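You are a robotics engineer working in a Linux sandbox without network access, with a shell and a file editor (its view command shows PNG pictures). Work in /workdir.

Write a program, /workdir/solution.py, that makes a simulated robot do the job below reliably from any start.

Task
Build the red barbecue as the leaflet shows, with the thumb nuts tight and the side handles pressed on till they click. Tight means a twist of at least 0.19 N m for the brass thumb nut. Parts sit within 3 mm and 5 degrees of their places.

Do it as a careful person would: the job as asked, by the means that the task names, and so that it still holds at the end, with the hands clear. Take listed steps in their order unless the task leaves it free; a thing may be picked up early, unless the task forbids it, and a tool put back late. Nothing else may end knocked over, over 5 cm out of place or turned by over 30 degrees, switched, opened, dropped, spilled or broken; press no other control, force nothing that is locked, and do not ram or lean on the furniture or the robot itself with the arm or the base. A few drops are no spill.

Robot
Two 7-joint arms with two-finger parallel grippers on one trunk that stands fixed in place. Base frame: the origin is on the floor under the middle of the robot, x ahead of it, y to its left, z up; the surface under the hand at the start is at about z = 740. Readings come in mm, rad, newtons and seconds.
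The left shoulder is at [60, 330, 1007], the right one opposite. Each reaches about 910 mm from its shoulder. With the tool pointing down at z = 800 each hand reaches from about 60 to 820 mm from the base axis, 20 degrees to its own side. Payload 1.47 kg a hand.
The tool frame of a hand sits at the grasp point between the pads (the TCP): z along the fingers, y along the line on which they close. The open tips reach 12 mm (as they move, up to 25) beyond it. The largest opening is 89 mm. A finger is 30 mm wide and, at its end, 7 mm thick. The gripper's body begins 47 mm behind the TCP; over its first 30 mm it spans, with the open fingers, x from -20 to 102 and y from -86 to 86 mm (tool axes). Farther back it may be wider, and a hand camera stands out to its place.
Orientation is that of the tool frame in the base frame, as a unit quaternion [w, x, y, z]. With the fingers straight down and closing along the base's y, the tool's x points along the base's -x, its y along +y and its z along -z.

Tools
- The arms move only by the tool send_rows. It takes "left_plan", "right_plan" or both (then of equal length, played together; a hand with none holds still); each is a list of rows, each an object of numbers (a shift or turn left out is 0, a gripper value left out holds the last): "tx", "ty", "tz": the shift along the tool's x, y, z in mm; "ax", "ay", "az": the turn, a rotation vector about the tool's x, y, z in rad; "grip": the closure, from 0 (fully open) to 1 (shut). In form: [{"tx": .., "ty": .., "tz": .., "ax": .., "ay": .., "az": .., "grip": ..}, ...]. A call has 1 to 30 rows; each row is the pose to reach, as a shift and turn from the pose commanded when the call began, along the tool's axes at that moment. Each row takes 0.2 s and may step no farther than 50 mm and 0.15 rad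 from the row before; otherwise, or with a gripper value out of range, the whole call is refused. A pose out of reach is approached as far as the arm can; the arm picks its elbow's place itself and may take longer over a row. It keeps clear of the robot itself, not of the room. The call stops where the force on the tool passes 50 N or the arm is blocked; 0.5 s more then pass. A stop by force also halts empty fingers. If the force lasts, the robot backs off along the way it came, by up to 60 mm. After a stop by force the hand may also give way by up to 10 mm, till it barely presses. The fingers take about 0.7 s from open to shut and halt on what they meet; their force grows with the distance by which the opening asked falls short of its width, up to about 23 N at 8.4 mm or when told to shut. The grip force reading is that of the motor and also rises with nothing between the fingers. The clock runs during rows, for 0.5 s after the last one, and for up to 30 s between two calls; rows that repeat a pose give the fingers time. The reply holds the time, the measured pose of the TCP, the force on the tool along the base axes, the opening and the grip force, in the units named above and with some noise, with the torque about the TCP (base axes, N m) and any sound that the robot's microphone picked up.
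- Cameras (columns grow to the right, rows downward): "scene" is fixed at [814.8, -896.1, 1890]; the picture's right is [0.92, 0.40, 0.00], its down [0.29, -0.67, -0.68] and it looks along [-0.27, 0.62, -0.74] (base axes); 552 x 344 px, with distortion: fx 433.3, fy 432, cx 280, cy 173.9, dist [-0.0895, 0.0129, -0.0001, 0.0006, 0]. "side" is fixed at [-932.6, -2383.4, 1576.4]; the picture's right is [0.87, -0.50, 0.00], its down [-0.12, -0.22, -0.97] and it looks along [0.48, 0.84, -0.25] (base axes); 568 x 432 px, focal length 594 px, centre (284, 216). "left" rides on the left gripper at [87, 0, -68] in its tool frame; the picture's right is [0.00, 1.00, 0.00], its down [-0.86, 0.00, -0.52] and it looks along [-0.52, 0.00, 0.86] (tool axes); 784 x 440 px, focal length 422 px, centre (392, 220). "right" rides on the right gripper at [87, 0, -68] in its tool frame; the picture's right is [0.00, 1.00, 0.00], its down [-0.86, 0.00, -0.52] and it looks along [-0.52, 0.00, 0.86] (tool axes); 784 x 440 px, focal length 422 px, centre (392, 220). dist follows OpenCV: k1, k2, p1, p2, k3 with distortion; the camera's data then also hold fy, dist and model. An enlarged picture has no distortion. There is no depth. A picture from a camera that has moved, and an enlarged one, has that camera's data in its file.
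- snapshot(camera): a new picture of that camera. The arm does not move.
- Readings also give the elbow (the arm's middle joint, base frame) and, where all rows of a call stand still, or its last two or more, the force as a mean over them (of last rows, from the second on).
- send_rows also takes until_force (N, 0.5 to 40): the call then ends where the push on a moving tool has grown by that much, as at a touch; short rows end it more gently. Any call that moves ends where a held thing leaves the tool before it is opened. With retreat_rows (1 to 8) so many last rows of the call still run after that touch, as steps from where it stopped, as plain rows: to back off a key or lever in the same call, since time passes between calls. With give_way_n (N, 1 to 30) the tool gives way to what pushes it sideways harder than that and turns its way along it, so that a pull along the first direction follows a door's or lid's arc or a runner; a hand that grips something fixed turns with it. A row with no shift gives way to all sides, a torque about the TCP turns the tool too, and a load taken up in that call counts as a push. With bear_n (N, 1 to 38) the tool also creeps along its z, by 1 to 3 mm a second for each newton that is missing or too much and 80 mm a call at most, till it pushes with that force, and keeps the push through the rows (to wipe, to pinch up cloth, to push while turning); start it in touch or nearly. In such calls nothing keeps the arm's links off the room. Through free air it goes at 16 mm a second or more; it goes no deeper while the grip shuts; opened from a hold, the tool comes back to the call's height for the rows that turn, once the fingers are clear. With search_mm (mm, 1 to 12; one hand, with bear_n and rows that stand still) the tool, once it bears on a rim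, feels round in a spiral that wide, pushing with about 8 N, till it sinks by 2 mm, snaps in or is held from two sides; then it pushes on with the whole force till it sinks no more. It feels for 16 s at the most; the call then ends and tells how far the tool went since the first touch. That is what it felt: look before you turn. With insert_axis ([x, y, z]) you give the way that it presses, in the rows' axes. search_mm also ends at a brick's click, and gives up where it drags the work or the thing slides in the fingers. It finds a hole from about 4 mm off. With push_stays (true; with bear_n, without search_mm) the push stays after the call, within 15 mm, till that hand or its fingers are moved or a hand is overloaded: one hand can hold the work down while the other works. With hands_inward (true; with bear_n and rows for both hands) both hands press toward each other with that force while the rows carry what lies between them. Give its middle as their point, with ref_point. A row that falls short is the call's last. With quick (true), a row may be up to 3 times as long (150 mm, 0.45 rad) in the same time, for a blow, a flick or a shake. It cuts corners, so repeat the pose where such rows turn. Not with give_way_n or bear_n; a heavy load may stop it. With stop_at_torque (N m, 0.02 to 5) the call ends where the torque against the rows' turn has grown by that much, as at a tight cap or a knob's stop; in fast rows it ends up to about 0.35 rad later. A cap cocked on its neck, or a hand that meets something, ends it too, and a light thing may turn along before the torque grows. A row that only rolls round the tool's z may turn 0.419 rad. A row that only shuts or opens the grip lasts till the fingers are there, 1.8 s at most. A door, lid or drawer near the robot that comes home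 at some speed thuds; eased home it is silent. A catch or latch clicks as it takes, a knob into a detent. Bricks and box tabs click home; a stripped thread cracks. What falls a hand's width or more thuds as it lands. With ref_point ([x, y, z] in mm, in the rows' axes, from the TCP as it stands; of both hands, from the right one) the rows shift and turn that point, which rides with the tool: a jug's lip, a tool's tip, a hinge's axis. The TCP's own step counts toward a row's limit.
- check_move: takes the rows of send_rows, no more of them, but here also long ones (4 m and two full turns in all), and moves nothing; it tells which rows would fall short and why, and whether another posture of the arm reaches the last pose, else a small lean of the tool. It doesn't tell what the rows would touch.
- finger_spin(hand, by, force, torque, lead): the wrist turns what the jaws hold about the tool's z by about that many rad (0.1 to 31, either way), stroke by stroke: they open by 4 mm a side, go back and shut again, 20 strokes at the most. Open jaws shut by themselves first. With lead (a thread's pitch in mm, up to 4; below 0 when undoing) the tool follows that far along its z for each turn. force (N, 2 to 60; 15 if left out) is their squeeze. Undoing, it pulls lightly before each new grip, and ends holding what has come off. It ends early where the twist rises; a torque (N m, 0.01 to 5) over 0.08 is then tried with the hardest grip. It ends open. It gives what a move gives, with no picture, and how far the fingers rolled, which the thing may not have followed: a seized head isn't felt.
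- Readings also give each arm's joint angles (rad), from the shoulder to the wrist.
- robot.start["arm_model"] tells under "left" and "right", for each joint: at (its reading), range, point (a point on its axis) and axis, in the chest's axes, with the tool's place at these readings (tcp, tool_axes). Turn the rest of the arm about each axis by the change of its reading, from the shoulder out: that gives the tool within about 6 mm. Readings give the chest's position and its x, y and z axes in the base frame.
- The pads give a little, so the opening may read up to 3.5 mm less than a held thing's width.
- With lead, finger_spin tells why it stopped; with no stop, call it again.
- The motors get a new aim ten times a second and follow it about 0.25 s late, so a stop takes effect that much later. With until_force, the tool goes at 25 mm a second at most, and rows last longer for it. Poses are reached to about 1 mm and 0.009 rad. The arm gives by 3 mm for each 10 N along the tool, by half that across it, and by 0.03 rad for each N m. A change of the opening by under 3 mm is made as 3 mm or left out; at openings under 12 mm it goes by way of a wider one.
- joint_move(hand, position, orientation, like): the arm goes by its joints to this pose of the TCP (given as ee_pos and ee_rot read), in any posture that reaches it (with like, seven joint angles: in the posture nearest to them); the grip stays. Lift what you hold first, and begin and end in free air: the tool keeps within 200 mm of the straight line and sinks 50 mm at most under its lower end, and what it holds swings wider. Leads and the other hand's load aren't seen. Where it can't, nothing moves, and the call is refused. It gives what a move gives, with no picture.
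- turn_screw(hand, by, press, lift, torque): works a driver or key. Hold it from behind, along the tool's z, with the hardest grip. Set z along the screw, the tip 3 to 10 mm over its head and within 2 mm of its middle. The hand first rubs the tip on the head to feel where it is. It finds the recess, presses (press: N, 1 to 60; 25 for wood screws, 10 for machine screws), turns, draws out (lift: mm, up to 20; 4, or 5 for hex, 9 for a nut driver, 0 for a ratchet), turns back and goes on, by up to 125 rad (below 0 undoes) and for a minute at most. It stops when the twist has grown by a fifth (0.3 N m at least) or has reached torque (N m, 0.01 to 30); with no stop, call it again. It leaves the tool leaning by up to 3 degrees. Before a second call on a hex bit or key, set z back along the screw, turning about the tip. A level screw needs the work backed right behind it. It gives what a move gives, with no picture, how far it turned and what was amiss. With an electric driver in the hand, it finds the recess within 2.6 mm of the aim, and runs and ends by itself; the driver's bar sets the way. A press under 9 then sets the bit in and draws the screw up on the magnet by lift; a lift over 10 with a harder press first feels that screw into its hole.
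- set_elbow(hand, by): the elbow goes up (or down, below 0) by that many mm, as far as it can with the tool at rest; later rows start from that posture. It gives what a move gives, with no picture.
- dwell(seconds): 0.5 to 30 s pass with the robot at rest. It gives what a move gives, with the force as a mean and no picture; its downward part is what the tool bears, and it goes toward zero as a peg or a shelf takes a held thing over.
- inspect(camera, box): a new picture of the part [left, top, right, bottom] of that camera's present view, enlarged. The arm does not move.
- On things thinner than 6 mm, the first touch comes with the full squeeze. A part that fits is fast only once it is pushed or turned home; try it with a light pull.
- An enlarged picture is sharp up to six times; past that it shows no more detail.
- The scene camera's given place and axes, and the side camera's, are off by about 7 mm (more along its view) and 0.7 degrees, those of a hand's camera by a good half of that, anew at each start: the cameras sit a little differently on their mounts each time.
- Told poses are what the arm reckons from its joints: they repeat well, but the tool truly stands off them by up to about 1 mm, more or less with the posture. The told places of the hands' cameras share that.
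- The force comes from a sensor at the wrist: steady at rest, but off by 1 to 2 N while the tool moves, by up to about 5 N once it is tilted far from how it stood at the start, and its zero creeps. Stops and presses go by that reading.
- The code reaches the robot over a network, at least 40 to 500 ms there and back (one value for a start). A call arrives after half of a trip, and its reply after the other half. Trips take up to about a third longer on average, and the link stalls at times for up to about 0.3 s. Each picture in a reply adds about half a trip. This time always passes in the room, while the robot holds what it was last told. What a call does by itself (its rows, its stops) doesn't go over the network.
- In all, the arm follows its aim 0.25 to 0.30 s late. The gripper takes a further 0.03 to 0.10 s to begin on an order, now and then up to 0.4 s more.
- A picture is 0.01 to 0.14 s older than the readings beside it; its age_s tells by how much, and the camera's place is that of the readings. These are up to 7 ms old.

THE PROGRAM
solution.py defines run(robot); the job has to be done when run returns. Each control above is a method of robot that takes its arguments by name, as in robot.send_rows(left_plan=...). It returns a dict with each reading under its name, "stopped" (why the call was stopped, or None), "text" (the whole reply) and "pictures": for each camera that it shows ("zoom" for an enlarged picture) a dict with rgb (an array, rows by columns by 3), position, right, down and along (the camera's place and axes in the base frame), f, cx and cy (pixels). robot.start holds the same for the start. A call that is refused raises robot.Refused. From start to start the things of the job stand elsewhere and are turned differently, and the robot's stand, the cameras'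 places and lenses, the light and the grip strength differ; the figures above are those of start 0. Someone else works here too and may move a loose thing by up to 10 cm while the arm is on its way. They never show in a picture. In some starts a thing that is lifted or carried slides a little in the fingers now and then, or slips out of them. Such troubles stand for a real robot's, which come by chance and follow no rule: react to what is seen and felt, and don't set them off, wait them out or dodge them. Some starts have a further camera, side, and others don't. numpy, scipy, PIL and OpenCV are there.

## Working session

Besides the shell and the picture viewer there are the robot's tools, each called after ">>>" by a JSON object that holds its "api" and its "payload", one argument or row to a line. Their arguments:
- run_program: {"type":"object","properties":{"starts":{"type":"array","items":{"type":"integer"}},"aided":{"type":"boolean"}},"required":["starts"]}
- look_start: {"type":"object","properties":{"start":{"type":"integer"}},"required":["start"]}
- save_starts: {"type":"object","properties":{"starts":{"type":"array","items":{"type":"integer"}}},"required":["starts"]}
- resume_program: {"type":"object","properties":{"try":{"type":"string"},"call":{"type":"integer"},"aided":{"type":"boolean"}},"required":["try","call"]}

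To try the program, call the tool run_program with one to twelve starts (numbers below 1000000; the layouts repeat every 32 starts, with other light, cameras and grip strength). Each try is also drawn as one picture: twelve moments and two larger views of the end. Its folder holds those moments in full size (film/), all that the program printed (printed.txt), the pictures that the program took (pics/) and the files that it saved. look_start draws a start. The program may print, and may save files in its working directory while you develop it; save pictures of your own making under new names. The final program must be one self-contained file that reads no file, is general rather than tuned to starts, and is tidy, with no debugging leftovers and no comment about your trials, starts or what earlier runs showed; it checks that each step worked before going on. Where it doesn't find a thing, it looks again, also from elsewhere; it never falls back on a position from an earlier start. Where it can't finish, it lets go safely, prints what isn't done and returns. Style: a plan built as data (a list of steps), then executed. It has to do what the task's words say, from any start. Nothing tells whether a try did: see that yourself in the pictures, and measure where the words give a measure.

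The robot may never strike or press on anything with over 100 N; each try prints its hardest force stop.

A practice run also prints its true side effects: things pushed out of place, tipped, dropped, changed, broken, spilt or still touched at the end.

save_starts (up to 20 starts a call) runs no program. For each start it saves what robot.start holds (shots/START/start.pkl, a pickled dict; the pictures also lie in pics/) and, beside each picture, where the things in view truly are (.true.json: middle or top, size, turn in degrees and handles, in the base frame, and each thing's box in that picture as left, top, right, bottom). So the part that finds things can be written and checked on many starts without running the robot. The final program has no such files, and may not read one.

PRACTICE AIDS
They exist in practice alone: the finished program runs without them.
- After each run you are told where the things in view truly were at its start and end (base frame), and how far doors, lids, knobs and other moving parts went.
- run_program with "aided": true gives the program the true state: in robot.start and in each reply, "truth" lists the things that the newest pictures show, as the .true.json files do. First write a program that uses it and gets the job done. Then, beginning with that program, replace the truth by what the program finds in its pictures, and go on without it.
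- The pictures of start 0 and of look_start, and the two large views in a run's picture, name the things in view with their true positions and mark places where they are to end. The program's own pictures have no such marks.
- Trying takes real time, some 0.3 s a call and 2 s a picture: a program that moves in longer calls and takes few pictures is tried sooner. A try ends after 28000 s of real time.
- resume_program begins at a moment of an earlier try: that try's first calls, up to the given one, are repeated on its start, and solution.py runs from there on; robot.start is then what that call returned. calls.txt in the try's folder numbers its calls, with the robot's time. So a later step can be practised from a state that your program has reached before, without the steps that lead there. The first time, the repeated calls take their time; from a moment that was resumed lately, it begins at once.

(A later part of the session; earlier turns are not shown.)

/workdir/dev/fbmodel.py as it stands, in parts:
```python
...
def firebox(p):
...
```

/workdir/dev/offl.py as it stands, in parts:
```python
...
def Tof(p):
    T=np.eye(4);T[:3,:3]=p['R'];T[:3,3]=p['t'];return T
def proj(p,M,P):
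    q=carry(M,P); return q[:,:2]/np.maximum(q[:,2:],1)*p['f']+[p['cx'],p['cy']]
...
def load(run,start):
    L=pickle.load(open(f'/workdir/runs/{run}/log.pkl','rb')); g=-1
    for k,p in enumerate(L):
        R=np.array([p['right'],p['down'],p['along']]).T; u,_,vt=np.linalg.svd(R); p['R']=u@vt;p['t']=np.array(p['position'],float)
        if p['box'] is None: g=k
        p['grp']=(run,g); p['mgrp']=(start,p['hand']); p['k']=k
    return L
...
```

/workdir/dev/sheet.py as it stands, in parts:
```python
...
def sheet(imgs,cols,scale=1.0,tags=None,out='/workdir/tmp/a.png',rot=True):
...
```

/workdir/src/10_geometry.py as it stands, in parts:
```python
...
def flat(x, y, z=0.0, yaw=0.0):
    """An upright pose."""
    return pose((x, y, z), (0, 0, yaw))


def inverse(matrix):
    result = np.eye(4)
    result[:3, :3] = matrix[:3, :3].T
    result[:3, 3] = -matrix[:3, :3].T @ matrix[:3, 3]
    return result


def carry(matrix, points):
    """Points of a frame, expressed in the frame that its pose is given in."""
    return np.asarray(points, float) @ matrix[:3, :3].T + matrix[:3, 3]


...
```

```bash
cd /workdir && cat src/10_geometry.py src/30_kinematics.py src/40_arms.py
```

```text
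"""Builds the red table barbecue in the order of its leaflet.

Units are mm, rad and N.  A pose is a 4 x 4 matrix.  The hand cameras are calibrated on the
firebox, parts are found by fitting solid models to the edges in the pictures, and each part is
measured in the hand over its place, set down by feel and measured again.
"""
import itertools
from dataclasses import dataclass, field

import cv2
import numpy as np
from scipy import ndimage
from scipy.spatial.transform import Rotation

TABLE_Z = 740.0
HANDS = ("left", "right")
OTHER = {"left": "right", "right": "left"}
SIDE = {"left": 1.0, "right": -1.0}
UP = np.array([0.0, 0.0, 1.0])


# ---------------------------------------------------------------------------------------------
# Poses
# ---------------------------------------------------------------------------------------------

def pose(position=(0, 0, 0), turn=(0, 0, 0)):
    """The pose with this position and rotation vector."""
    matrix = np.eye(4)
    matrix[:3, :3] = cv2.Rodrigues(np.array(turn, float))[0]
    matrix[:3, 3] = position
    return matrix


def flat(x, y, z=0.0, yaw=0.0):
    """An upright pose."""
    return pose((x, y, z), (0, 0, yaw))


def inverse(matrix):
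    result = np.eye(4)
    result[:3, :3] = matrix[:3, :3].T
    result[:3, 3] = -matrix[:3, :3].T @ matrix[:3, 3]
    return result


def carry(matrix, points):
    """Points of a frame, expressed in the frame that its pose is given in."""
    return np.asarray(points, float) @ matrix[:3, :3].T + matrix[:3, 3]


def raised(matrix, height):
    return pose((0, 0, height)) @ matrix


def turn_of(matrix):
    return Rotation.from_matrix(matrix[:3, :3]).as_rotvec()


def yaw_of(matrix):
    return np.arctan2(matrix[1, 0], matrix[0, 0])


def tilt_of(matrix):
    return np.arccos(np.clip(matrix[2, 2], -1, 1))


def apart(a, b):
    """Distance and angle between two poses."""
    step = inverse(a) @ b
    return np.linalg.norm(step[:3, 3]), np.linalg.norm(turn_of(step))


def wrap(angle, period=2 * np.pi):
    return (angle + period / 2) % period - period / 2


def unit(vectors):
    return vectors / np.maximum(np.linalg.norm(vectors, axis=-1, keepdims=True), 1e-9)


# ---------------------------------------------------------------------------------------------
# Solid models
# ---------------------------------------------------------------------------------------------

def ring(radius, z, x=0.0, y=0.0, corners=24):
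    angles = (np.arange(corners) + 0.5) * 2 * np.pi / corners
    radius /= np.cos(np.pi / corners / 1.4)
    return np.c_[x + radius * np.cos(angles), y + radius * np.sin(angles), np.full(corners, z)]


def rod(radius, low, high, x=0.0, y=0.0, top_radius=None):
    """An upright cylinder or cone.  Every solid is convex and given by its two end faces."""
    return np.array([ring(radius, low, x, y), ring(top_radius or radius, high, x, y)])


def prism(axis, outline, low, high):
    """A solid along an axis (0, 1, 2), its outline given in the two other coordinates."""
    return np.array([np.insert(np.array(outline, float), axis, end, axis=1) for end in (low, high)])


def block(x0, x1, y0, y1, z0, z1):
    return prism(2, [(x0, y0), (x1, y0), (x1, y1), (x0, y1)], z0, z1)


def lying_rod(axis, radius, low, high, across, z):
    return prism(axis, ring(radius, 0, across, z)[:, :2], low, high)


def guide(axis, low, high, inner, outer, z0, z1, bevel, drop):
    """A wall whose upper edge is bevelled on the inner side."""
    top = inner + np.sign(outer - inner) * bevel
    return prism(axis, [(inner, z0), (outer, z0), (outer, z1), (top, z1), (inner, z1 - drop)], low, high)


def patch(x0, x1, y0, y1, z):
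    return block(x0, x1, y0, y1, z, z)[0]


def mirrored(shapes, axis):
    flip = np.ones(3)
    flip[axis] = -1
    return list(shapes) + [shape * flip for shape in shapes]


def repeated(shapes, axis, offsets):
    return [shape + offset * np.eye(3)[axis] for offset in offsets for shape in shapes]


class Model:
    """Convex solids, and outlines drawn on their upper faces, with points along all edges."""

    def __init__(self, solids, marks=(), spacing=1.5):
        planes, edges, self.first_plane = [], [], []
        for a, b in solids:
            middle = (a.mean(0) + b.mean(0)) / 2
            a_next, b_next = np.roll(a, -1, 0), np.roll(b, -1, 0)
            normals = unit(np.vstack([np.cross(b_next - a, a_next - b), np.cross(a, a_next).sum(0),
                                      np.cross(b, b_next).sum(0)]))
            anchors = np.vstack([(a + a_next + b + b_next) / 4, a[0], b[0]])
            normals *= np.sign(((anchors - middle) * normals).sum(1))[:, None]
            self.first_plane.append(sum(map(len, planes)))
            planes.append(np.c_[normals, (normals * anchors).sum(1)])
            sides = normals[:-2]
            edges += [np.c_[a, b, sides, np.roll(sides, 1, 0)],
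                      np.c_[a, a_next, sides, np.tile(normals[-2], (len(a), 1))],
                      np.c_[b, b_next, sides, np.tile(normals[-1], (len(a), 1))]]
        for mark in marks:
            edges.append(np.c_[mark, np.roll(mark, -1, 0), np.tile([0, 0, 1, 0, 0, 0], (len(mark), 1))])
        self.planes = np.vstack(planes)
        self.corners = np.vstack([solid.reshape(-1, 3) for solid in solids])
        self.bounds = np.array([(s.min((0, 1)), s.max((0, 1))) for s in solids])
        edges = np.vstack(edges)
        counts = (np.linalg.norm(edges[:, 3:6] - edges[:, :3], axis=1) / spacing + 0.937).astype(int)
        share = np.concatenate([(np.arange(n) + 0.5) / max(n, 1) for n in counts])[:, None]
        edges = np.repeat(edges, counts, axis=0)
        self.points = edges[:, :3] * (1 - share) + edges[:, 3:6] * share
        self.tangents = unit(edges[:, 3:6] - edges[:, :3])
        self.normals = edges[:, 6:].reshape(-1, 2, 3)
        self.sharp = (self.normals[:, 0] * self.normals[:, 1]).sum(1) < 0.9

    def outline(self, eye):
        """Which edge points are creases or silhouettes as seen from this point."""
        facing = np.einsum("nij,nj->ni", self.normals, eye - self.points) > 0
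        return np.where(self.sharp, facing.any(1), facing[:, 0] != facing[:, 1])

    def hides(self, points, eye, margin=-0.05):
        """Which points lie behind or in a solid, grown by the margin, as seen from this point."""
        hidden = np.zeros(len(points), bool)
        rays = eye - points
        rays[np.abs(rays) < 1e-6] = 1e-6
        ends = self.first_plane[1:] + [len(self.planes)]
        for (low, high), first, end in zip(self.bounds, self.first_plane, ends):
            a, b = (low - abs(margin) - points) / rays, (high + abs(margin) - points) / rays
            near = np.flatnonzero(np.minimum(a, b).max(1).clip(0) <= np.maximum(a, b).min(1))
            if len(near):
                planes = self.planes[first:end]
                slope = rays[near] @ planes[:, :3].T
                slope[np.abs(slope) < 1e-9] = 1e-9
                reach = (planes[:, 3] + margin - points[near] @ planes[:, :3].T) / slope
                enter = np.where(slope < 0, reach, 0).max(1).clip(0)
                hidden[near] |= enter < np.where(slope > 0, reach, 1).min(1)
        return hidden

    def distance(self, points):
        """About how far each point is from the nearest solid; below 0 inside."""
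        depth = points @ self.planes[:, :3].T - self.planes[:, 3]
        return np.maximum.reduceat(depth, self.first_plane, axis=1).min(1)


# ---------------------------------------------------------------------------------------------
# Arm kinematics
# ---------------------------------------------------------------------------------------------

SHOULDER = {hand: np.array([60.0, 330.0 * SIDE[hand], 1007.0]) for hand in HANDS}
UPPER_ARM = np.array([52.5, 0.0, 293.0])
FOREARM = np.array([-77.5, 0.0, 342.5])
WRIST_TO_TCP = np.array([-76.0, 0.0, 246.8])
JOINT_LOW = np.array([-3.054, -2.024, -3.054, -0.052, -3.054, -1.658, -3.054])
JOINT_HIGH = np.array([3.054, 2.059, 3.054, 3.159, 3.054, 3.106, 3.054])
HALF_TURN = pose(turn=(0, 0, np.pi))
CAMERA_TILT = 0.5441
CAMERA_IN_TOOL = pose((86.8, 0, -68.4), (0, -CAMERA_TILT, 0)) @ pose(turn=(0, 0, np.pi / 2))


def pointing_down(position, heading, lean=0.0, roll=0.0):
    """A tool pose with the camera towards the heading; leaning lifts the camera."""
    return flat(*position, heading) @ pose(turn=(np.pi + roll, 0, 0)) @ pose(turn=(0, lean, 0))


def looking_at(target, distance, heading, slant=0.0):
    """A tool pose whose camera sees the target from the side of the heading, slant off the vertical."""
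    tool = pointing_down((0, 0, 0), heading, CAMERA_TILT - slant)
    camera = tool @ CAMERA_IN_TOOL
    return pose(np.asarray(target) - distance * camera[:3, 2] - camera[:3, 3]) @ tool


def forward_kinematics(hand, joints):
    frame = pose(SHOULDER[hand])
    links = (None, None, UPPER_ARM, FOREARM, None, None, WRIST_TO_TCP * (0, 0, 1))
    for index, (angle, link) in enumerate(zip(joints, links)):
        frame = frame @ pose(turn=(0, angle, 0) if index % 2 else (0, 0, -SIDE[hand] * angle))
        frame = frame @ pose(WRIST_TO_TCP * (1, 0, 0) if index == 5 else (0, 0, 0) if link is None else link)
    return frame @ HALF_TURN


def best_posture(hand, tool, near=None):
    """The most comfortable joint angles for a tool pose and their strain, or (None, inf).

    The wrist roll is swept over its range; the other joints follow from it in closed form.
    """
    roll = np.tile(np.linspace(-2.85, 2.85, 96), 2)
    branch = np.repeat([1.0, -1.0], 96)
    flange = (tool @ HALF_TURN)[:3, :3] @ Rotation.from_euler("z", -roll).as_matrix()
    wrist = tool[:3, 3] - flange @ WRIST_TO_TCP - SHOULDER[hand]
    upper, fore, span = np.linalg.norm(UPPER_ARM), np.linalg.norm(FOREARM), np.linalg.norm(wrist, axis=1)
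    bend = np.arccos(np.clip((span ** 2 - upper ** 2 - fore ** 2) / (2 * upper * fore), -1, 1))
    elbow = bend + np.arctan2(UPPER_ARM[0], UPPER_ARM[2]) - np.arctan2(FOREARM[0], FOREARM[2])
    unbend = Rotation.from_euler("y", -elbow).as_matrix()
    local = unbend @ UPPER_ARM + FOREARM
    hinge = flange[:, :, 1]
    towards = wrist - hinge * (wrist * hinge).sum(1, keepdims=True)
    share = local[:, 2] / np.maximum(np.linalg.norm(towards, axis=1), 1e-6)
    z = unit(towards) * share[:, None]
    z += np.cross(hinge, unit(towards)) * (branch * np.sqrt(np.clip(1 - share ** 2, 0, 1)))[:, None]
    x = unit((wrist - local[:, 2:] * z) / local[:, :1])
    forearm = np.stack([x, np.cross(z, x), z], axis=2)
    arm = forearm @ unbend
    hand_turn = forearm.transpose(0, 2, 1) @ flange
    first = np.arctan2(arm[:, 1, 2], arm[:, 0, 2])
    second = np.arccos(np.clip(arm[:, 2, 2], -1, 1))
    third = np.arctan2(arm[:, 2, 1], -arm[:, 2, 0])
    flip = np.abs(third) > np.pi / 2
    joints = np.c_[wrap(first + np.pi * flip), np.where(flip, -second, second), wrap(third + np.pi * flip), elbow,
                   np.arctan2(-hand_turn[:, 0, 1], hand_turn[:, 1, 1]),
                   np.arctan2(-hand_turn[:, 2, 0], hand_turn[:, 2, 2]), roll]
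    joints[:, ::2] *= -SIDE[hand]
    slack = np.minimum(joints - JOINT_LOW, JOINT_HIGH - joints).min(1)
    elbow_height = (arm @ UPPER_ARM)[:, 2]
    strain = (0.15 * joints[:, 4] ** 2 + 0.03 * joints[:, 2] ** 2 + 0.01 * roll ** 2
              + 2 * np.clip(0.6 - slack, 0, None) ** 2 + 3 * np.clip(0.6 - bend, 0, None) ** 2
              + np.clip(60 - elbow_height, 0, None) / 300 + np.clip(200 - span, 0, None) / 200)
    if near is not None:
        strain += 0.02 * ((joints - near) ** 2).sum(1)
    strain[(np.abs(share) > 1) | (bend < 0.2) | (slack < 0.12) | (elbow_height < -90)
           | (np.abs(joints[:, 4]) > 2.0)] = np.inf
    best = np.argmin(strain)
    return (joints[best], strain[best]) if np.isfinite(strain[best]) else (None, np.inf)


# ---------------------------------------------------------------------------------------------
# Moving the arms
# ---------------------------------------------------------------------------------------------

ROW_KEYS = ("tx", "ty", "tz", "ax", "ay", "az")
MOST_ROWS = 30


class Trouble(Exception):
    """Something did not go as planned."""


def between(a, b, share):
    """The pose part of the way along the straight line and the shortest turn from a to b."""
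    result = a @ pose(turn=turn_of(inverse(a) @ b) * share)
    result[:3, 3] = a[:3, 3] + (b[:3, 3] - a[:3, 3]) * share
    return result


def subdivided(start, waypoints, step, turn):
    poses = []
    for end in waypoints:
        distance, angle = apart(start, end)
        count = int(max(distance / step, angle / turn)) + 1
        poses += [between(start, end, (index + 1) / count) for index in range(count)]
        start = end
    return poses


def rows_for(start, poses):
    steps = [inverse(start) @ goal for goal in poses]
    return [dict(zip(ROW_KEYS, map(float, np.r_[step[:3, 3], turn_of(step)]))) for step in steps]


def swing(hand, start, end, joints):
    """Waypoints on the line from start to end that turn the tool the way round that the wrist allows."""
    goal, _ = best_posture(hand, end, joints)
    if goal is None:
        return [end]
    passed = [forward_kinematics(hand, joints + (goal - joints) * share) for share in np.linspace(0, 1, 13)]
    headings = np.unwrap([np.arctan2(tool[1, 0] - tool[0, 1] * -1, tool[0, 0] - tool[1, 1]) for tool in passed])
    twist = headings[-1] - headings[0]
    untwisted = end.copy()
    untwisted[:3, :3] = flat(0, 0, 0, -twist)[:3, :3] @ end[:3, :3]
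    waypoints = []
    for share in np.linspace(0, 1, int(abs(twist) / 0.8) + 2)[1:]:
        waypoint = between(start, untwisted, share)
        waypoint[:3, :3] = flat(0, 0, 0, twist * share)[:3, :3] @ waypoint[:3, :3]
        waypoints.append(waypoint)
    return waypoints


class Arms:
    """The robot's controls, in terms of poses in the base frame."""

    def __init__(self, robot):
        self.robot = robot
        self.state = dict(robot.start)

    def call(self, control, **arguments):
        try:
            reply = getattr(self.robot, control)(**arguments)
        except self.robot.Refused as refusal:
            raise Trouble(f"{control} was refused: {refusal}") from refusal
        self.state.update(reply)
        return reply

    def tool(self, hand):
        w, x, y, z = self.state[f"{hand}_ee_rot"]
        return pose(self.state[f"{hand}_ee_pos"], Rotation.from_quat([x, y, z, w]).as_rotvec())

    def joints(self, hand):
        return np.array(self.state[f"{hand}_joint angles"])

    def force(self, hand):
        return np.array(self.state[f"{hand}_contact_force"])

    def opening(self, hand):
        return self.state[f"{hand}_gripper_width"]

    def move(self, hand, *waypoints, step=45.0, turn=0.14, settle=1, **options):
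        """Goes through the waypoints on straight lines; tells why it stopped, if it did."""
        poses = subdivided(self.tool(hand), waypoints, step, turn) + [waypoints[-1]] * settle
        while poses:
            start = self.tool(hand)
            count = MOST_ROWS
            for index, goal in enumerate(poses[:MOST_ROWS]):
                if apart(start, goal)[1] > 2.8:
                    count = index
                    break
            reply = self.call("send_rows", **{f"{hand}_plan": rows_for(start, poses[:count])}, **options)
            if reply["stopped"]:
                return reply["stopped"]
            if "out of reach" in reply["text"]:
                return "out of reach"
            poses = poses[count:]
        return None

    def repose(self, hand, tool):
        """Goes to a pose in free air by the joints, into the most comfortable posture."""
        joints, _ = best_posture(hand, tool)
        x, y, z, w = map(float, Rotation.from_matrix(tool[:3, :3]).as_quat())
        self.call("joint_move", hand=hand, position=tool[:3, 3].tolist(), orientation=[w, x, y, z],
                  like=joints.tolist())
```

```bash
cd /workdir && cat solution.py dev/ylib.py dev/sheet.py dev/offl.py dev/fbmodel.py; cat runs/007_start64/dev.txt
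```

```text
import sys,os,time
sys.path.insert(0,'/workdir/dev')
from ylib import *
def run(robot):
    x=Dev(robot)
    s=int(os.getcwd().split('start')[-1])%32
    t=[t for t in json.load(open(f'/workdir/shots/{s}/pics/000_scene.true.json'))['things'] if 'firebox' in t['name']][0]
    F=flat(*t['centre'][:2],740,np.radians(t['yaw']+90))@flat(15,8.5)
    home={h:pointing_down((330,400*SIDE[h],1080),0) for h in HANDS}
    x.call('send_rows',left_plan=[{'grip':1}],right_plan=[{'grip':1}])
    for h in HANDS:
        x.move(h,raised(x.tool(h),1100-x.tool(h)[2,3]))
        x.repose(h,home[h])
    V={'left':[((-140,340),450,0,0),((210,380),470,0,-0.15),((170,80),450,0,-0.1),((-190,-20),430,0,0),((0,20),380,np.pi/2,0.45),((0,60),380,-np.pi/2,0.3)],
       'right':[((-130,-420),450,0,0),((220,-460),470,0,-0.15),((60,-250),450,0,0),((0,-80),400,-np.pi/2,0.55),((0,-80),380,1.2,0.3)]}
    for h in HANDS:
        for p,d,hd,sl in V[h]:
            T=F@looking_at((*p,0),d,hd,sl)
            if best_posture(h,T)[0] is None: x.say('skip',h,p); continue
            x.go(h,T); x.snap(h,f'{p}')
        x.go(h,home[h])
    x.save()
import pickle,json
exec(''.join(open(f'/workdir/src/{n}.py').read() for n in('10_geometry','30_kinematics','40_arms')))
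np.set_printoptions(suppress=True,linewidth=200,precision=2)
class Dev(Arms):
    def __init__(s,robot):
        super().__init__(robot); s.log=[]; s.f=open('dev.txt','w')
    def say(s,*a): print(*a,file=s.f,flush=True)
    def go(s,h,T):
        r=s.move(h,*swing(h,s.tool(h),T,s.joints(h)))
        s.say(h,T[:3,3],'err',np.round(apart(T,s.tool(h)),3),'q',s.joints(h),'best',best_posture(h,T)[0],r,s.state['time'])
        if r: s.say(s.state['text'].split('\n')[-4:])
    def snap(s,h,tag='',box=None):
        r=s.robot.snapshot(camera=h) if box is None else s.robot.inspect(camera=h,box=box)
        p=dict(r['pictures'][h if box is None else 'zoom']); p['tag']=tag;p['hand']=h;p['box']=box
        p['reading']={k:v for k,v in s.state.items() if k not in('pictures','text','truth','arm_model')}
        s.log.append(p); return p
    def save(s,name='log.pkl'): pickle.dump(s.log,open(name,'wb'))
import pickle,sys,cv2,numpy as np
def sheet(imgs,cols,scale=1.0,tags=None,out='/workdir/tmp/a.png',rot=True):
    ims=[]
    for k,im in enumerate(imgs):
        im=np.ascontiguousarray(im[::-1,::-1] if rot else im)
        if im.ndim==2: im=np.dstack([im]*3)
        im=cv2.resize(im,None,fx=scale,fy=scale,interpolation=cv2.INTER_AREA if scale<1 else cv2.INTER_CUBIC)
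        if tags is not None: cv2.putText(im,str(tags[k]),(4,16),0,0.55,(255,255,0),1,cv2.LINE_AA)
        ims.append(im)
    h=max(i.shape[0] for i in ims);w=max(i.shape[1] for i in ims)
    rows=(len(ims)+cols-1)//cols
    W=np.zeros((rows*h,cols*w,3),np.uint8)
    for k,im in enumerate(ims): W[(k//cols)*h:(k//cols)*h+im.shape[0],(k%cols)*w:(k%cols)*w+im.shape[1]]=im
    cv2.imwrite(out,W[:,:,::-1])
if __name__=='__main__':
    L=pickle.load(open(sys.argv[1],'rb')); idx=eval(sys.argv[2]); idx=list(idx)
    sheet([L[i]['rgb'] for i in idx],int(sys.argv[3]),float(sys.argv[4]),[f"{i} {L[i]['tag']}" for i in idx],out=sys.argv[5] if len(sys.argv)>5 else '/workdir/tmp/a.png')
import pickle,sys,numpy as np,cv2
sys.path.insert(0,'/workdir/dev')
from fbmodel import *
from sheet import sheet
def Tof(p):
    T=np.eye(4);T[:3,:3]=p['R'];T[:3,3]=p['t'];return T
def proj(p,M,P):
    q=carry(M,P); return q[:,:2]/np.maximum(q[:,2:],1)*p['f']+[p['cx'],p['cy']]
def fmask(p,uv,L0=421.9):
    n=(uv-[p['cx'],p['cy']])/p['f']*L0+[392,220]
    a=np.abs(n[:,0]-392)
    return ~((n[:,1]>295)&(a>125)&(a<225+(n[:,1]-295)*0.85))
def visible(p,m,M,minpx=3):
    eye=inverse(M)[:3,3]; i=np.flatnonzero(m.outline(eye)); uv=proj(p,M,m.points[i]); H,W=p['rgb'].shape[:2]
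    ok=(uv[:,0]>3)&(uv[:,0]<W-3)&(uv[:,1]>3)&(uv[:,1]<H-3)&(carry(M,m.points[i])[:,2]>20)&fmask(p,uv); i=i[ok]
    i=i[~m.hides(m.points[i],eye)]
    return i
def overlay(p,m,M,scale=1):
    im=cv2.resize(p['rgb'],None,fx=scale,fy=scale,interpolation=cv2.INTER_CUBIC); i=visible(p,m,M)
    a=proj(p,M,m.points[i]-m.tangents[i]*.35);b=proj(p,M,m.points[i]+m.tangents[i]*.35)
    for u,v in zip(a,b): cv2.line(im,tuple(((u*scale-.5)*16).astype(int)),tuple(((v*scale-.5)*16).astype(int)),(0,255,0),1,cv2.LINE_AA,4)
    return im
def measure(p,m,M,i,reach):
    if 'img' not in p: p['img']=cv2.GaussianBlur(np.log(p['rgb'].astype(np.float32)+25),(0,0),0.6)
    uv=proj(p,M,m.points[i]); t=unit(proj(p,M,m.points[i]+m.tangents[i]*.1)-uv); n=np.c_[-t[:,1],t[:,0]]
    s=np.arange(-reach*2-1,reach*2+1.01,0.5)
    prof=0
    for o in (-1.5,0,1.5):
        q=(uv+t*o)[:,None]+n[:,None]*s[None,:,None]-.5
        prof=prof+cv2.remap(p['img'],q[...,0].astype(np.float32),q[...,1].astype(np.float32),cv2.INTER_LINEAR,borderMode=cv2.BORDER_REPLICATE)/3
    g=np.linalg.norm(prof[:,2:]-prof[:,:-2],axis=2); s=s[1:-1]
    return uv,n,s,g
def shapefit(L,build,P,free,T,rounds,freecam=True,camsig=(0.7,0.0015),mount=None,freeT=(0,1,5),verbose=True,psig=2.0):
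    P=dict(P)
    for reach in rounds:
        m=build(P); D=[(build({**P,k:P[k]+1e-4}).points-m.points)/1e-4 for k in free]
        groups=sorted({p['grp'] for p in L}); hands=sorted({p['mgrp'] for p in L})
        nx=len(free)+6+6*len(hands)+6*len(groups); data=[]
        for p in L:
            C=Tof(p)@pose(mount[p['mgrp']][:3],mount[p['mgrp']][3:]); e=mount.setdefault(p['grp'],np.zeros(6)); C=C@pose(e[:3],e[3:])
            M=inverse(C)@T; i=visible(p,m,M)
            if len(i)<5: continue
            sc=p['f']/np.median(carry(M,m.points[i])[:,2]); r=max(reach*sc,1.0)
            uv,n,s,g=measure(p,m,M,i,r)
            J=np.zeros((len(i),nx))
            for k,d in enumerate(D): J[:,k]=((proj(p,M,m.points[i]+d[i]*1e-3)-uv)*n).sum(1)/1e-3
            for k in range(6):
                d=np.eye(6)[k]*1e-5; dT=pose(d[:3],d[3:])
                if k in freeT: J[:,len(free)+k]=((proj(p,M@dT,m.points[i])-uv)*n).sum(1)/1e-5
                c=((proj(p,inverse(dT)@M,m.points[i])-uv)*n).sum(1)/1e-5
                J[:,len(free)+6+6*hands.index(p['mgrp'])+k]=c; J[:,len(free)+6+6*len(hands)+6*groups.index(p['grp'])+k]=c
            e=(g/(0.05+g.max(1,keepdims=True)))**3
            data.append((J,s,e,r,max(sc*0.25,0.5)))
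        sig=np.r_[np.full(len(free),psig),[20,20,20,.05,.05,.05],np.tile([5,5,5,.01,.01,.01] if freecam else [1e-3]*3+[1e-6]*3,len(hands)),np.tile([camsig[0]]*3+[camsig[1]]*3,len(groups))]
        x0=np.r_[np.zeros(len(free)+6+6*len(hands)),np.concatenate([mount[g] for g in groups])]
        x=np.zeros(nx)
        for it in range(8):
            A=np.diag(1/sig**2);b=-x0/sig**2
            for J,s,e,r,sd in data:
                w=e*np.exp(-.5*((s-(J@x)[:,None])/r)**2); W=w.sum(1); tgt=(w@s)/np.maximum(W,1e-9); c=W/(W+0.5)/sd**2/10
                A+=J.T@(J*c[:,None]); b+=J.T@(c*tgt)
            x=np.linalg.solve(A,b)
        for k,n_ in enumerate(free): P[n_]+=x[k]
        o=len(free); T=T@pose(x[o:o+3],x[o+3:o+6]); o+=6
        for h in hands+groups: mount[h]=mount[h]+x[o:o+6]; o+=6
    if verbose:
        sd=np.sqrt(np.diag(np.linalg.inv(A)))
        print(', '.join(f'{k}={P[k]:.2f}'+(f'(±{sd[j]:.1f})' if sd[j]>.15 else '') for j,k in enumerate(free)))
        print('T',T[:3,3].round(2),np.degrees(turn_of(T)).round(2),{h:(mount[h]*[1,1,1,1e3,1e3,1e3]).round(2) for h in hands},'view rms',(np.array([mount[g] for g in groups]).std(0)*[1,1,1,1e3,1e3,1e3]).round(2))
    return P,T
def load(run,start):
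    L=pickle.load(open(f'/workdir/runs/{run}/log.pkl','rb')); g=-1
    for k,p in enumerate(L):
        R=np.array([p['right'],p['down'],p['along']]).T; u,_,vt=np.linalg.svd(R); p['R']=u@vt;p['t']=np.array(p['position'],float)
        if p['box'] is None: g=k
        p['grp']=(run,g); p['mgrp']=(start,p['hand']); p['k']=k
    return L
def camM(p,T,mount):
    e=mount.get(p['grp'],np.zeros(6)); return inverse(Tof(p)@pose(mount[p['mgrp']][:3],mount[p['mgrp']][3:])@pose(e[:3],e[3:]))@T
exec(open('/workdir/src/10_geometry.py').read())
FB=dict(pitch=118,wy=177,wyo=180,wx=121,wxo=124,floor=47,bot=44,wtop=100,lx0=118,lx1=131,lz=103,gx0=125.6,gx1=131.6,gz=111,gy=20,gb=3,gd=4,
 dx0=117,dx1=131,dw=2.4,dz=111,cx0=105,cx1=137,cy0=174.6,cy1=180.6,
 sx=82,bh=13,bz=56,sr=3,sz=67.2,px=12,bw=6,bl=40,bc=59,barz=59,pg=30,pr=3,pz=68,
 tx0=102,ty0=18,ty1=27.7,ty2=33.7,tz0=78,tz1=81,tz2=90,tsx=113.6,
 crx0=-92,crx1=-82,cri=10.1,cro=16.7,crz0=56,crz1=76,
 hx=50,hy=222,hz=76,hpx=35,hpy=208.5,hpr=4,hpz=88,kx=111,ky=194,kr=11,kri=6.5,kz=104,kz0=68,rx=-103,ry=-211,rr=27.6,rri=22.7,rz=70,
 fx=-152,fy=180,fz=98,fz0=40,nz=64,nx=-110,nr=4)
def firebox(p):
    g=type('P',(),p)
    body=[block(-g.wxo,g.wxo,-g.wyo,g.wyo,g.bot,g.floor)]+mirrored([block(-g.wxo,g.wxo,g.wy,g.wyo,g.floor,g.wtop)],1)
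    bays=(-g.pitch,0,g.pitch)
    end=[block(g.wx,g.wxo,-g.wy,g.wy,g.floor,g.wtop),block(g.lx0,g.lx1,-g.cy0,g.cy0,g.wtop,g.lz)]
    end+=repeated([guide(1,-g.gy,g.gy,g.gx0,g.gx1,g.lz,g.gz,g.gb,g.gd)],1,bays)
    end+=repeated([prism(0,[(-g.dw,g.lz),(g.dw,g.lz),(g.dw,g.dz-4),(0.6,g.dz),(-0.6,g.dz),(-g.dw,g.dz-4)],g.dx0,g.dx1)],1,(-g.pitch/2,g.pitch/2))
    end+=mirrored([guide(0,g.cx0,g.cx1,g.cy0,g.cy1,g.wtop,g.gz,g.gb,g.gd)],1)
    end+=repeated(mirrored([block(g.tx0,g.wx,g.ty0,g.ty2,g.tz0,g.tz1),guide(0,g.tx0,g.wx,g.ty1,g.ty2,g.tz1,g.tz2,g.gb,g.gd),guide(1,g.ty0,g.ty1,g.tsx,g.wx,g.tz1,g.tz2,g.gb,g.gd)],1),1,bays)
    bay=[block(g.sx-g.bh,g.sx+g.bh,-g.bh,g.bh,g.floor,g.bz),rod(g.sr,g.bz,g.sz-1,g.sx),rod(g.sr,g.sz-1,g.sz,g.sx,0,g.sr-1),block(g.crx0,g.crx1,-g.cri,g.cri,g.floor,g.crz0),lying_rod(0,g.nr,-g.wx,g.nx-2,0,g.nz)]
    bay+=mirrored([guide(0,g.crx0,g.crx1,g.cri,g.cro,g.floor,g.crz1,g.gb,g.gd)],1)
    side=[block(g.px-g.bw,g.px+g.bw,g.bc-g.bl,g.bc+g.bl,g.floor,g.barz),block(-g.hx,g.hx,g.wyo,g.hy,g.hz-3,g.hz),rod(g.kr,g.kz0,g.kz,g.kx,g.ky)]
    side+=repeated([rod(g.pr,g.barz,g.pz-1.5,g.px),rod(g.pr,g.pz-1.5,g.pz,g.px,0,g.pr-1.5)],1,(g.bc-g.pg,g.bc+g.pg))
    side+=repeated([rod(g.hpr,g.hz,g.hpz-1.2,0,g.hpy),rod(g.hpr,g.hpz-1.2,g.hpz,0,g.hpy,g.hpr-1.2)],0,(-g.hpx,g.hpx))
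    front=[block(g.fx,-g.wxo,-g.fy,g.fy,g.fz0,g.fz)]
    marks=mirrored([ring(g.kri+1.5,g.kz,g.kx,g.ky)],1)+[ring(g.rr,g.rz,g.rx,g.ry),ring(g.rri,g.rz,g.rx,g.ry)]
    return Model(body+mirrored(end,0)+repeated(bay,1,bays)+mirrored(side,1)+front,marks,spacing=2.0)
def G(p): return type('P',(),p)
BU=dict(t=2,tw=14,tl=15,nx=-33,r=9,az=9.5,sx=-157.5,sr=9.5,ex=-187,hr=3.7,p0=-182,p1=-164,pw=3,pz=19.3)
def burner(p):
    g=G(p)
    neck=np.array([prism(0,[(-g.tw,0),(g.tw,0),(g.tw,g.t),(-g.tw,g.t)],-g.tl,0)[0],prism(0,[(-g.r,3),(g.r,3),(g.r*.7,g.az+g.r*.7),(-g.r*.7,g.az+g.r*.7)],g.nx,0)[0]])
    return Model([block(-g.tl,g.tl,-g.tw,g.tw,0,g.t),lying_rod(0,g.r,g.sx,g.nx,0,g.az),lying_rod(0,g.sr,g.ex,g.sx,0,g.az),neck],[ring(g.hr,g.t),patch(g.p0,g.p1,-g.pw,g.pw,g.pz)],1.0)
CH=dict(l=45,w=6.5,h=14,hx=30,hr=3.4,ml=1.5,mw=1,mp=6)
def channel(p):
    g=G(p)
    return Model([block(-g.l,g.l,-g.w,g.w,0,g.h)],repeated([ring(g.hr,g.h)],0,(-g.hx,g.hx))+repeated([patch(-g.ml,g.ml,-g.mw,g.mw,g.h+.2)],0,(np.arange(8)-3.5)*g.mp),1.0)
RA=dict(e=192.5,er=9,ei=4.3,h=16,x0=179,x1=183.5,w=28,wr=2,wp=13,wz=14)
def rack(p):
    g=G(p)
    return Model(mirrored([rod(g.er,0,g.h,g.e),block(g.x0,g.x1,-g.w,g.w,0,g.h)],0)+[lying_rod(0,g.wr,-g.x0,g.x0,k*g.wp,g.wz) for k in range(-2,3)],mirrored([ring(g.ei,g.h,g.e)],0),1.5)
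GR=dict(l=125,w=56,h=13,e=119,b=3,p=26.5)
def grate(p):
    g=G(p)
    return Model(mirrored([block(g.e,g.l,-g.w,g.w,0,g.h)],0)+repeated([block(-g.e,g.e,-g.b,g.b,0,g.h)],1,np.arange(-2,3)*g.p),[],2)
TE=dict(l=113,w=27,s=7,h=20)
def tent(p):
    g=G(p)
    return Model([prism(0,[(-g.w,0),(g.w,0),(g.w,g.s),(0,g.h),(-g.w,g.s)],-g.l,g.l)],[],2)
CU=dict(r=22,h=42,f=25.5,z0=20,z1=23,ri=21)
def cup(p):
    g=G(p); return Model([rod(g.r,0,g.z0),rod(g.f,g.z0,g.z1),rod(g.r,g.z1,g.h)],[ring(g.ri,g.h)],1)
PO=dict(r=6,s=108,pr=3.6,h=124,tr=1.5,th=3)
def post(p):
    g=G(p); return Model([rod(g.r,12,g.s),rod(g.pr,g.s,g.h-g.th),rod(g.pr,g.h-g.th,g.h,0,0,g.tr)],[],1)
NU=dict(r=12,h=10,ri=3)
def nut(p):
    g=G(p); return Model([rod(g.r,0,g.h)],[ring(g.ri,g.h)],1)
HA=dict(l=50,w=11,h=22)
def handle(p):
    g=G(p); return Model([block(-g.l,g.l,-g.w,g.w,0,g.h)],[],1)
left [ 330.14  552.5  1086.55] err [0.48 0.01] q [-0.21 -0.9  -0.51  2.5  -0.1   1.01 -0.61] best [-0.31 -0.85 -0.45  2.5   0.01  1.01 -0.69] None 12.2
left [ 625.8   592.5  1096.62] err [1.22 0.  ] q [ 0.26  0.11 -0.81  1.83  0.65  0.71 -0.91] best [-0.82  0.08  0.32  1.84  0.49  0.66 -0.81] None 15.5
left [ 605.74  292.5  1080.93] err [0.55 0.  ] q [ 0.34 -0.2  -0.25  2.19 -0.19  0.51  0.21] best [-0.13 -0.2   0.2   2.19 -0.02  0.5   0.09] None 18.3
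left [ 280.14  192.5  1066.55] err [1.4  0.01] q [ 0.52 -1.21  0.23  2.73 -0.12  1.16  0.68] best [ 0.41 -1.24  0.29  2.74 -0.01  1.16  0.57] None 21.8
left [ 509.    317.8  1005.92] err [1.17 0.01] q [-0.18 -0.08  0.24  2.02 -0.08  1.22  1.67] best [-0.32 -0.09  0.37  2.03 -0.06  1.21  1.65] None 25.4
left [ 509.    227.9  1015.68] err [0.29 0.  ] q [ 0.16 -0.08 -0.04  2.02  0.26  1.2  -1.55] best [ 0.46 -0.09 -0.34  2.02  0.23  1.19 -1.53] None 32.1
left [ 330.  400. 1080.] err [0.67 0.  ] q [-0.27 -0.68  0.01  2.31  0.01  1.51 -0.26] best [-0.17 -0.68 -0.06  2.3  -0.04  1.52 -0.21] None 35.7
right [ 340.14 -207.5  1086.55] err [0.23 0.01] q [ 0.01 -1.12  0.38  2.64  0.23  1.05  0.21] best [ 0.21 -1.06  0.26  2.64  0.02  1.03  0.39] None 37.6
right [ 635.8  -247.5  1096.62] err [0.71 0.01] q [-0.39 -0.12  0.53  2.08 -0.09  0.48  0.23] best [-0.16 -0.11  0.31  2.08 -0.15  0.48  0.27] None 40.3
right [ 530.14  -37.5  1086.55] err [1.45 0.  ] q [-0.25 -0.12  0.87  1.96 -0.3   0.83  0.79] best [ 0.54 -0.07  0.12  1.95 -0.42  0.86  0.87] None 42.8
right [ 509.     10.63 1013.12] err [1.18 0.01] q [-0.04  0.41  0.86  1.52 -0.32  1.35  2.43] best [ 0.76  0.3  -0.13  1.53  0.05  1.31  2.19] None 46.4
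right [ 525.16  174.07 1015.68] err [1.33 0.01] q [ 0.17  0.9   1.21  1.12 -0.81  1.35 -0.04] best [ 0.7   0.59  0.14  1.16  0.01  1.17 -0.39] None 51.5
right [ 330. -400. 1080.] err [1.12 0.01] q [-1.98  1.17  2.45  2.23 -0.67  1.9   0.6 ] best [-0.17 -0.68 -0.06  2.3  -0.04  1.52 -0.21] None 55.5
```

```bash
cd /workdir && ls start0 start0/pics shots/0 shots/0/pics runs/007_start64 runs/007_start64/pics | head -80; python3 -c "
import pickle
d=pickle.load(open('shots/0/start.pkl','rb'))
print(d.keys())
print(d['text'][:3000])
"
```

```text
runs/007_start64:
calls.txt
dev.txt
film
film.png
log.pkl
pics
printed.txt
solution.py

runs/007_start64/pics:
000_left.json
000_left.png
000_right.json
000_right.png
000_scene.json
000_scene.png
000_side.json
000_side.png
009_left.json
009_left.png
011_left.json
011_left.png
014_left.json
014_left.png
016_left.json
016_left.png
019_left.json
019_left.png
023_left.json
023_left.png
027_right.json
027_right.png
029_right.json
029_right.png
032_right.json
032_right.png
034_right.json
034_right.png
037_right.json
037_right.png

shots/0:
pics
start.pkl

shots/0/pics:
000_left.json
000_left.png
000_left.true.json
000_right.json
000_right.png
000_right.true.json
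000_scene.json
000_scene.png
000_scene.true.json
000_side.json
000_side.png
000_side.true.json

start0:
pics

start0/pics:
000_left.json
000_left.png
000_right.json
000_right.png
000_scene.json
000_scene.png
000_side.json
000_side.png
dict_keys(['stopped', 'text', 'time', 'left_ee_pos', 'left_ee_rot', 'left_contact_force', 'left_ft_torque', 'left_gripper_width', 'left_grasp_force', 'left_joint angles', 'left_elbow', 'right_ee_pos', 'right_ee_rot', 'right_contact_force', 'right_ft_torque', 'right_gripper_width', 'right_grasp_force', 'right_joint angles', 'right_elbow', 'chest position', 'chest axes', 'pictures', 'arm_model'])
time: 0.0
left_ee_pos: [398.9, 234.8, 1061.8]
left_ee_rot: [0.001, -0.001, 1.0, 0.0]
left_contact_force: [0.0, 0.0, 0.0]
left_ft_torque: [0.0, 0.0, 0.0]
left_gripper_width: 88.8
left_grasp_force: 0.0
left_joint angles: [1.436, -0.742, -0.813, 2.155, -0.513, 1.552, -2.354]
left_elbow: [75.0, 504.9, 1247.0]
right_ee_pos: [376.0, -111.4, 1123.7]
right_ee_rot: [-0.001, 0.001, 1.0, 0.0]
right_contact_force: [0.0, 0.0, 0.0]
right_ft_torque: [0.0, 0.0, 0.0]
right_gripper_width: 88.8
right_grasp_force: 0.1
right_joint angles: [0.977, -0.316, -0.302, 1.895, -0.091, 1.548, -2.445]
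right_elbow: [48.9, -374.1, 1300.9]
chest position: [-0.1, 0.2, 1007.0]
chest axes: [[1.0, 0.0, 0.0], [0.0, 1.0, 0.0], [0.0, 0.0, 1.0]]
```

View /workdir/start0/pics/000_scene.png

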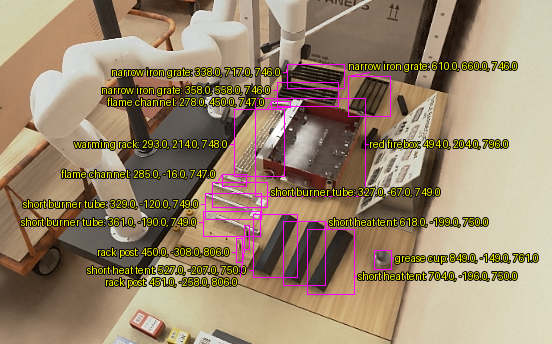

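```bash
cd /workdir && python3 dev/sheet.py runs/007_start65/log.pkl "range(11)" 3 0.8
```

```text
(no output)
```

View /workdir/tmp/a.png

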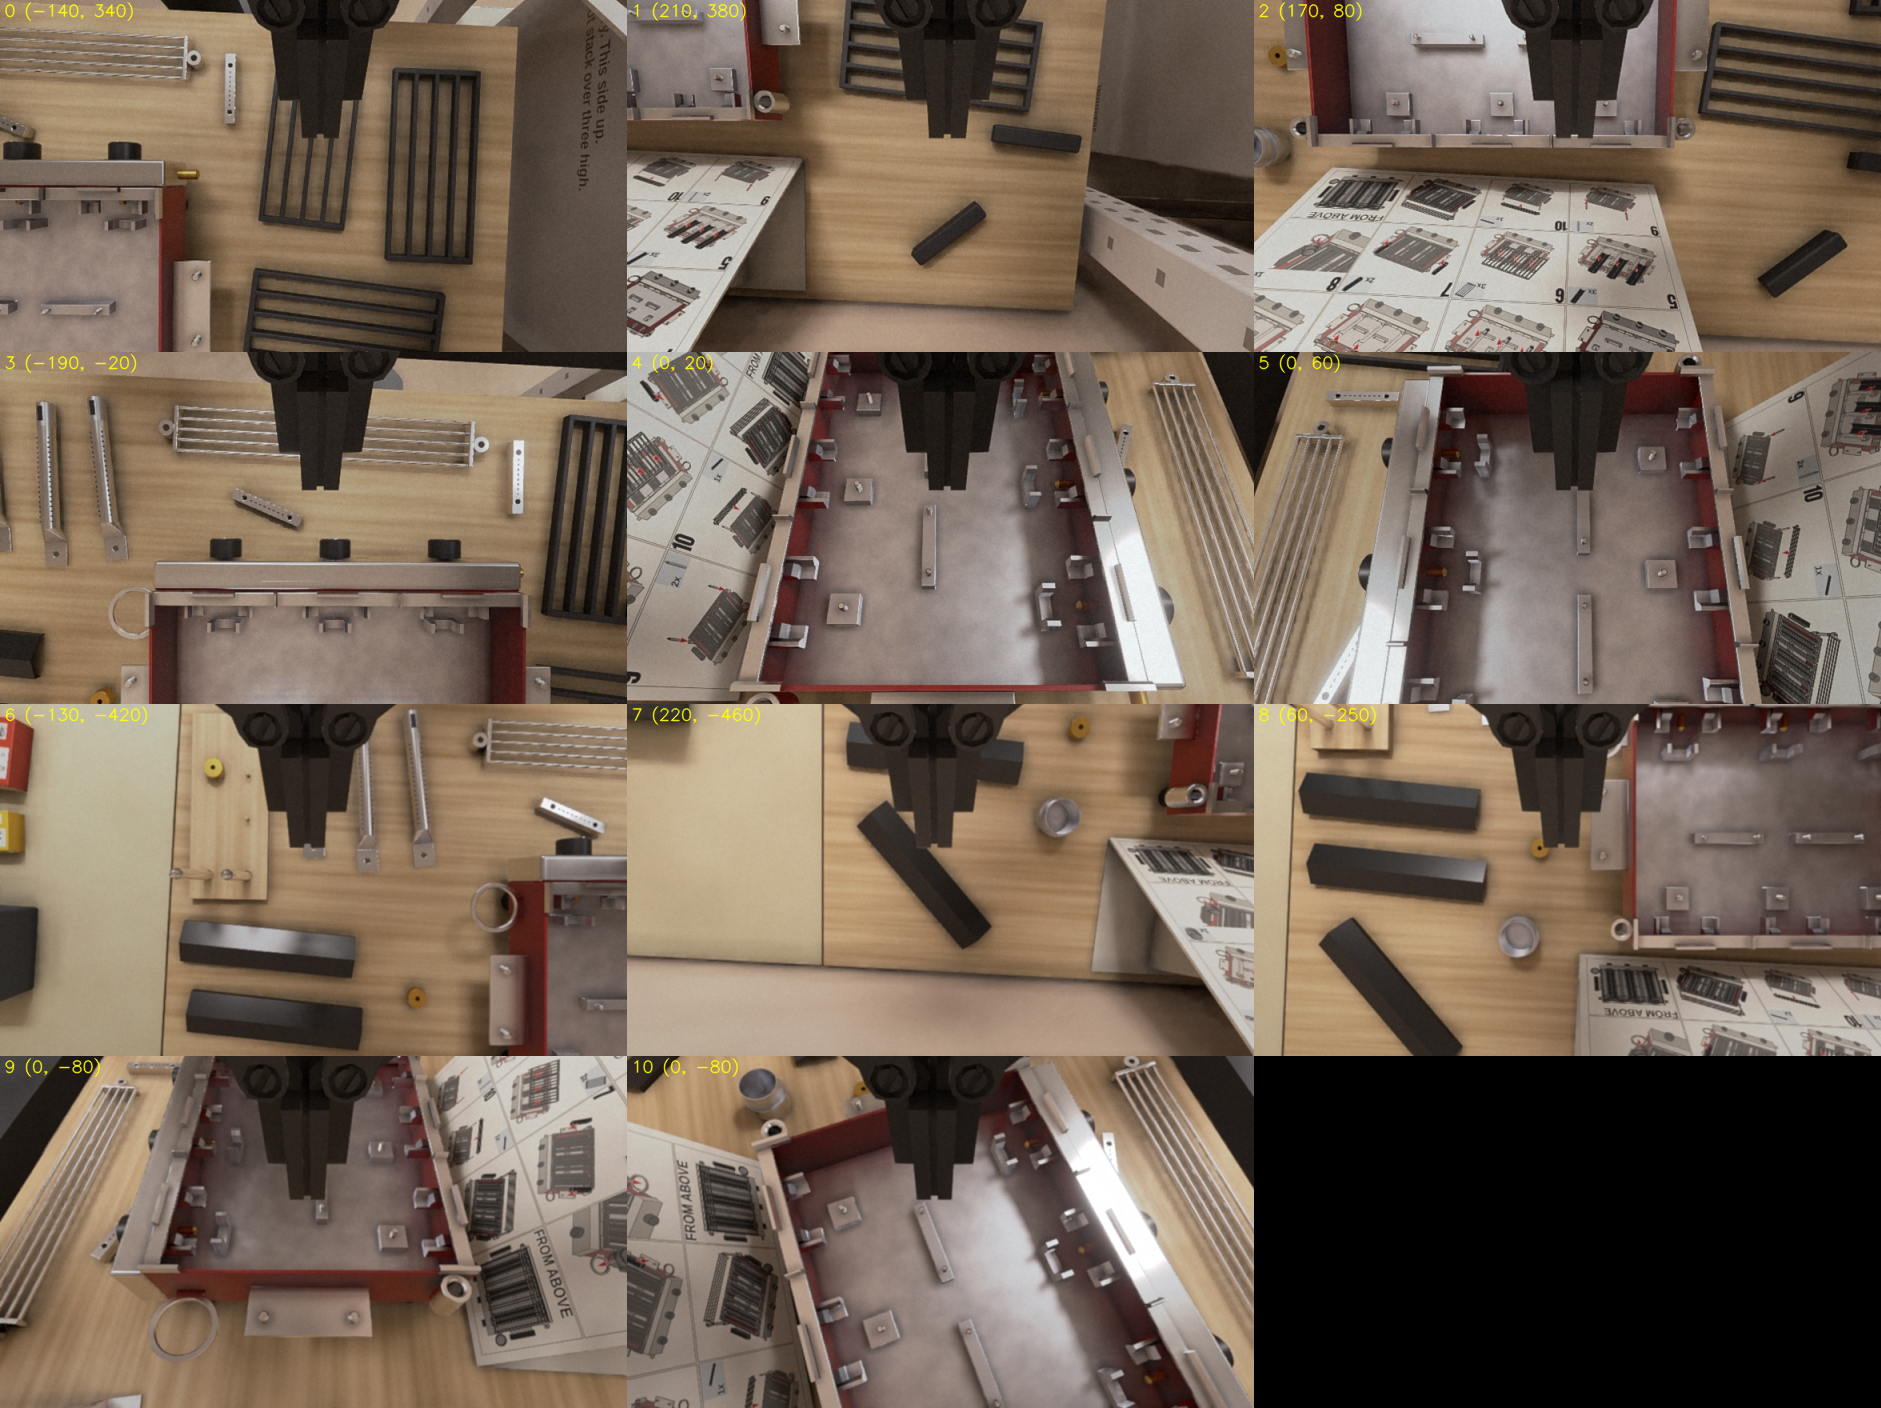

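```bash
cd /workdir && cat > dev/ortho0.py <<'E'
import sys,json; sys.path.insert(0,'/workdir/dev')
from offl import *
def truthF(s):
    t=[t for t in json.load(open(f'/workdir/shots/{s%32}/pics/000_scene.true.json'))['things'] if 'firebox' in t['name']][0]
    return flat(*t['centre'][:2],740,np.radians(t['yaw']+90))@flat(15,8.5)
m=firebox(pickle.load(open('/workdir/tmp/fit3.pkl','rb'))[0])
ims=[]
for s in eval(sys.argv[1]):
    L=load(f'007_start{s}',s); F=truthF(s)
    xs=np.arange(1050,100,-2.);ys=np.arange(900,-700,-2.)
    P=np.stack(np.broadcast_arrays(xs[:,None],ys[None],748.),-1).reshape(-1,3)
    best=np.full(len(P),1e9);out=np.zeros((len(P),3),np.uint8)
    for p in L:
        M=inverse(Tof(p));uv=proj(p,M,P); q=carry(M,P)
        ok=(uv[:,0]>1)&(uv[:,0]<783)&(uv[:,1]>1)&(uv[:,1]<439)&(q[:,2]>0)&~((uv[:,1]>262)&(np.abs(uv[:,0]-392)<38+(uv[:,1]-262)*.45))
        c=np.linalg.norm(P[:,:2]-p['t'][:2],axis=1); ok&=c<best
        best[ok]=c[ok]; out[ok]=p['rgb'][uv[ok,1].astype(int),uv[ok,0].astype(int)]
    ims.append(out.reshape(len(xs),len(ys),3))
sheet(ims,2,1.0,list(eval(sys.argv[1])),rot=False)
E
python3 dev/ortho0.py "range(64,70)"; cp tmp/a.png tmp/b.png;  python3 dev/ortho0.py "range(70,76)"
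```

```text
(no output)
```

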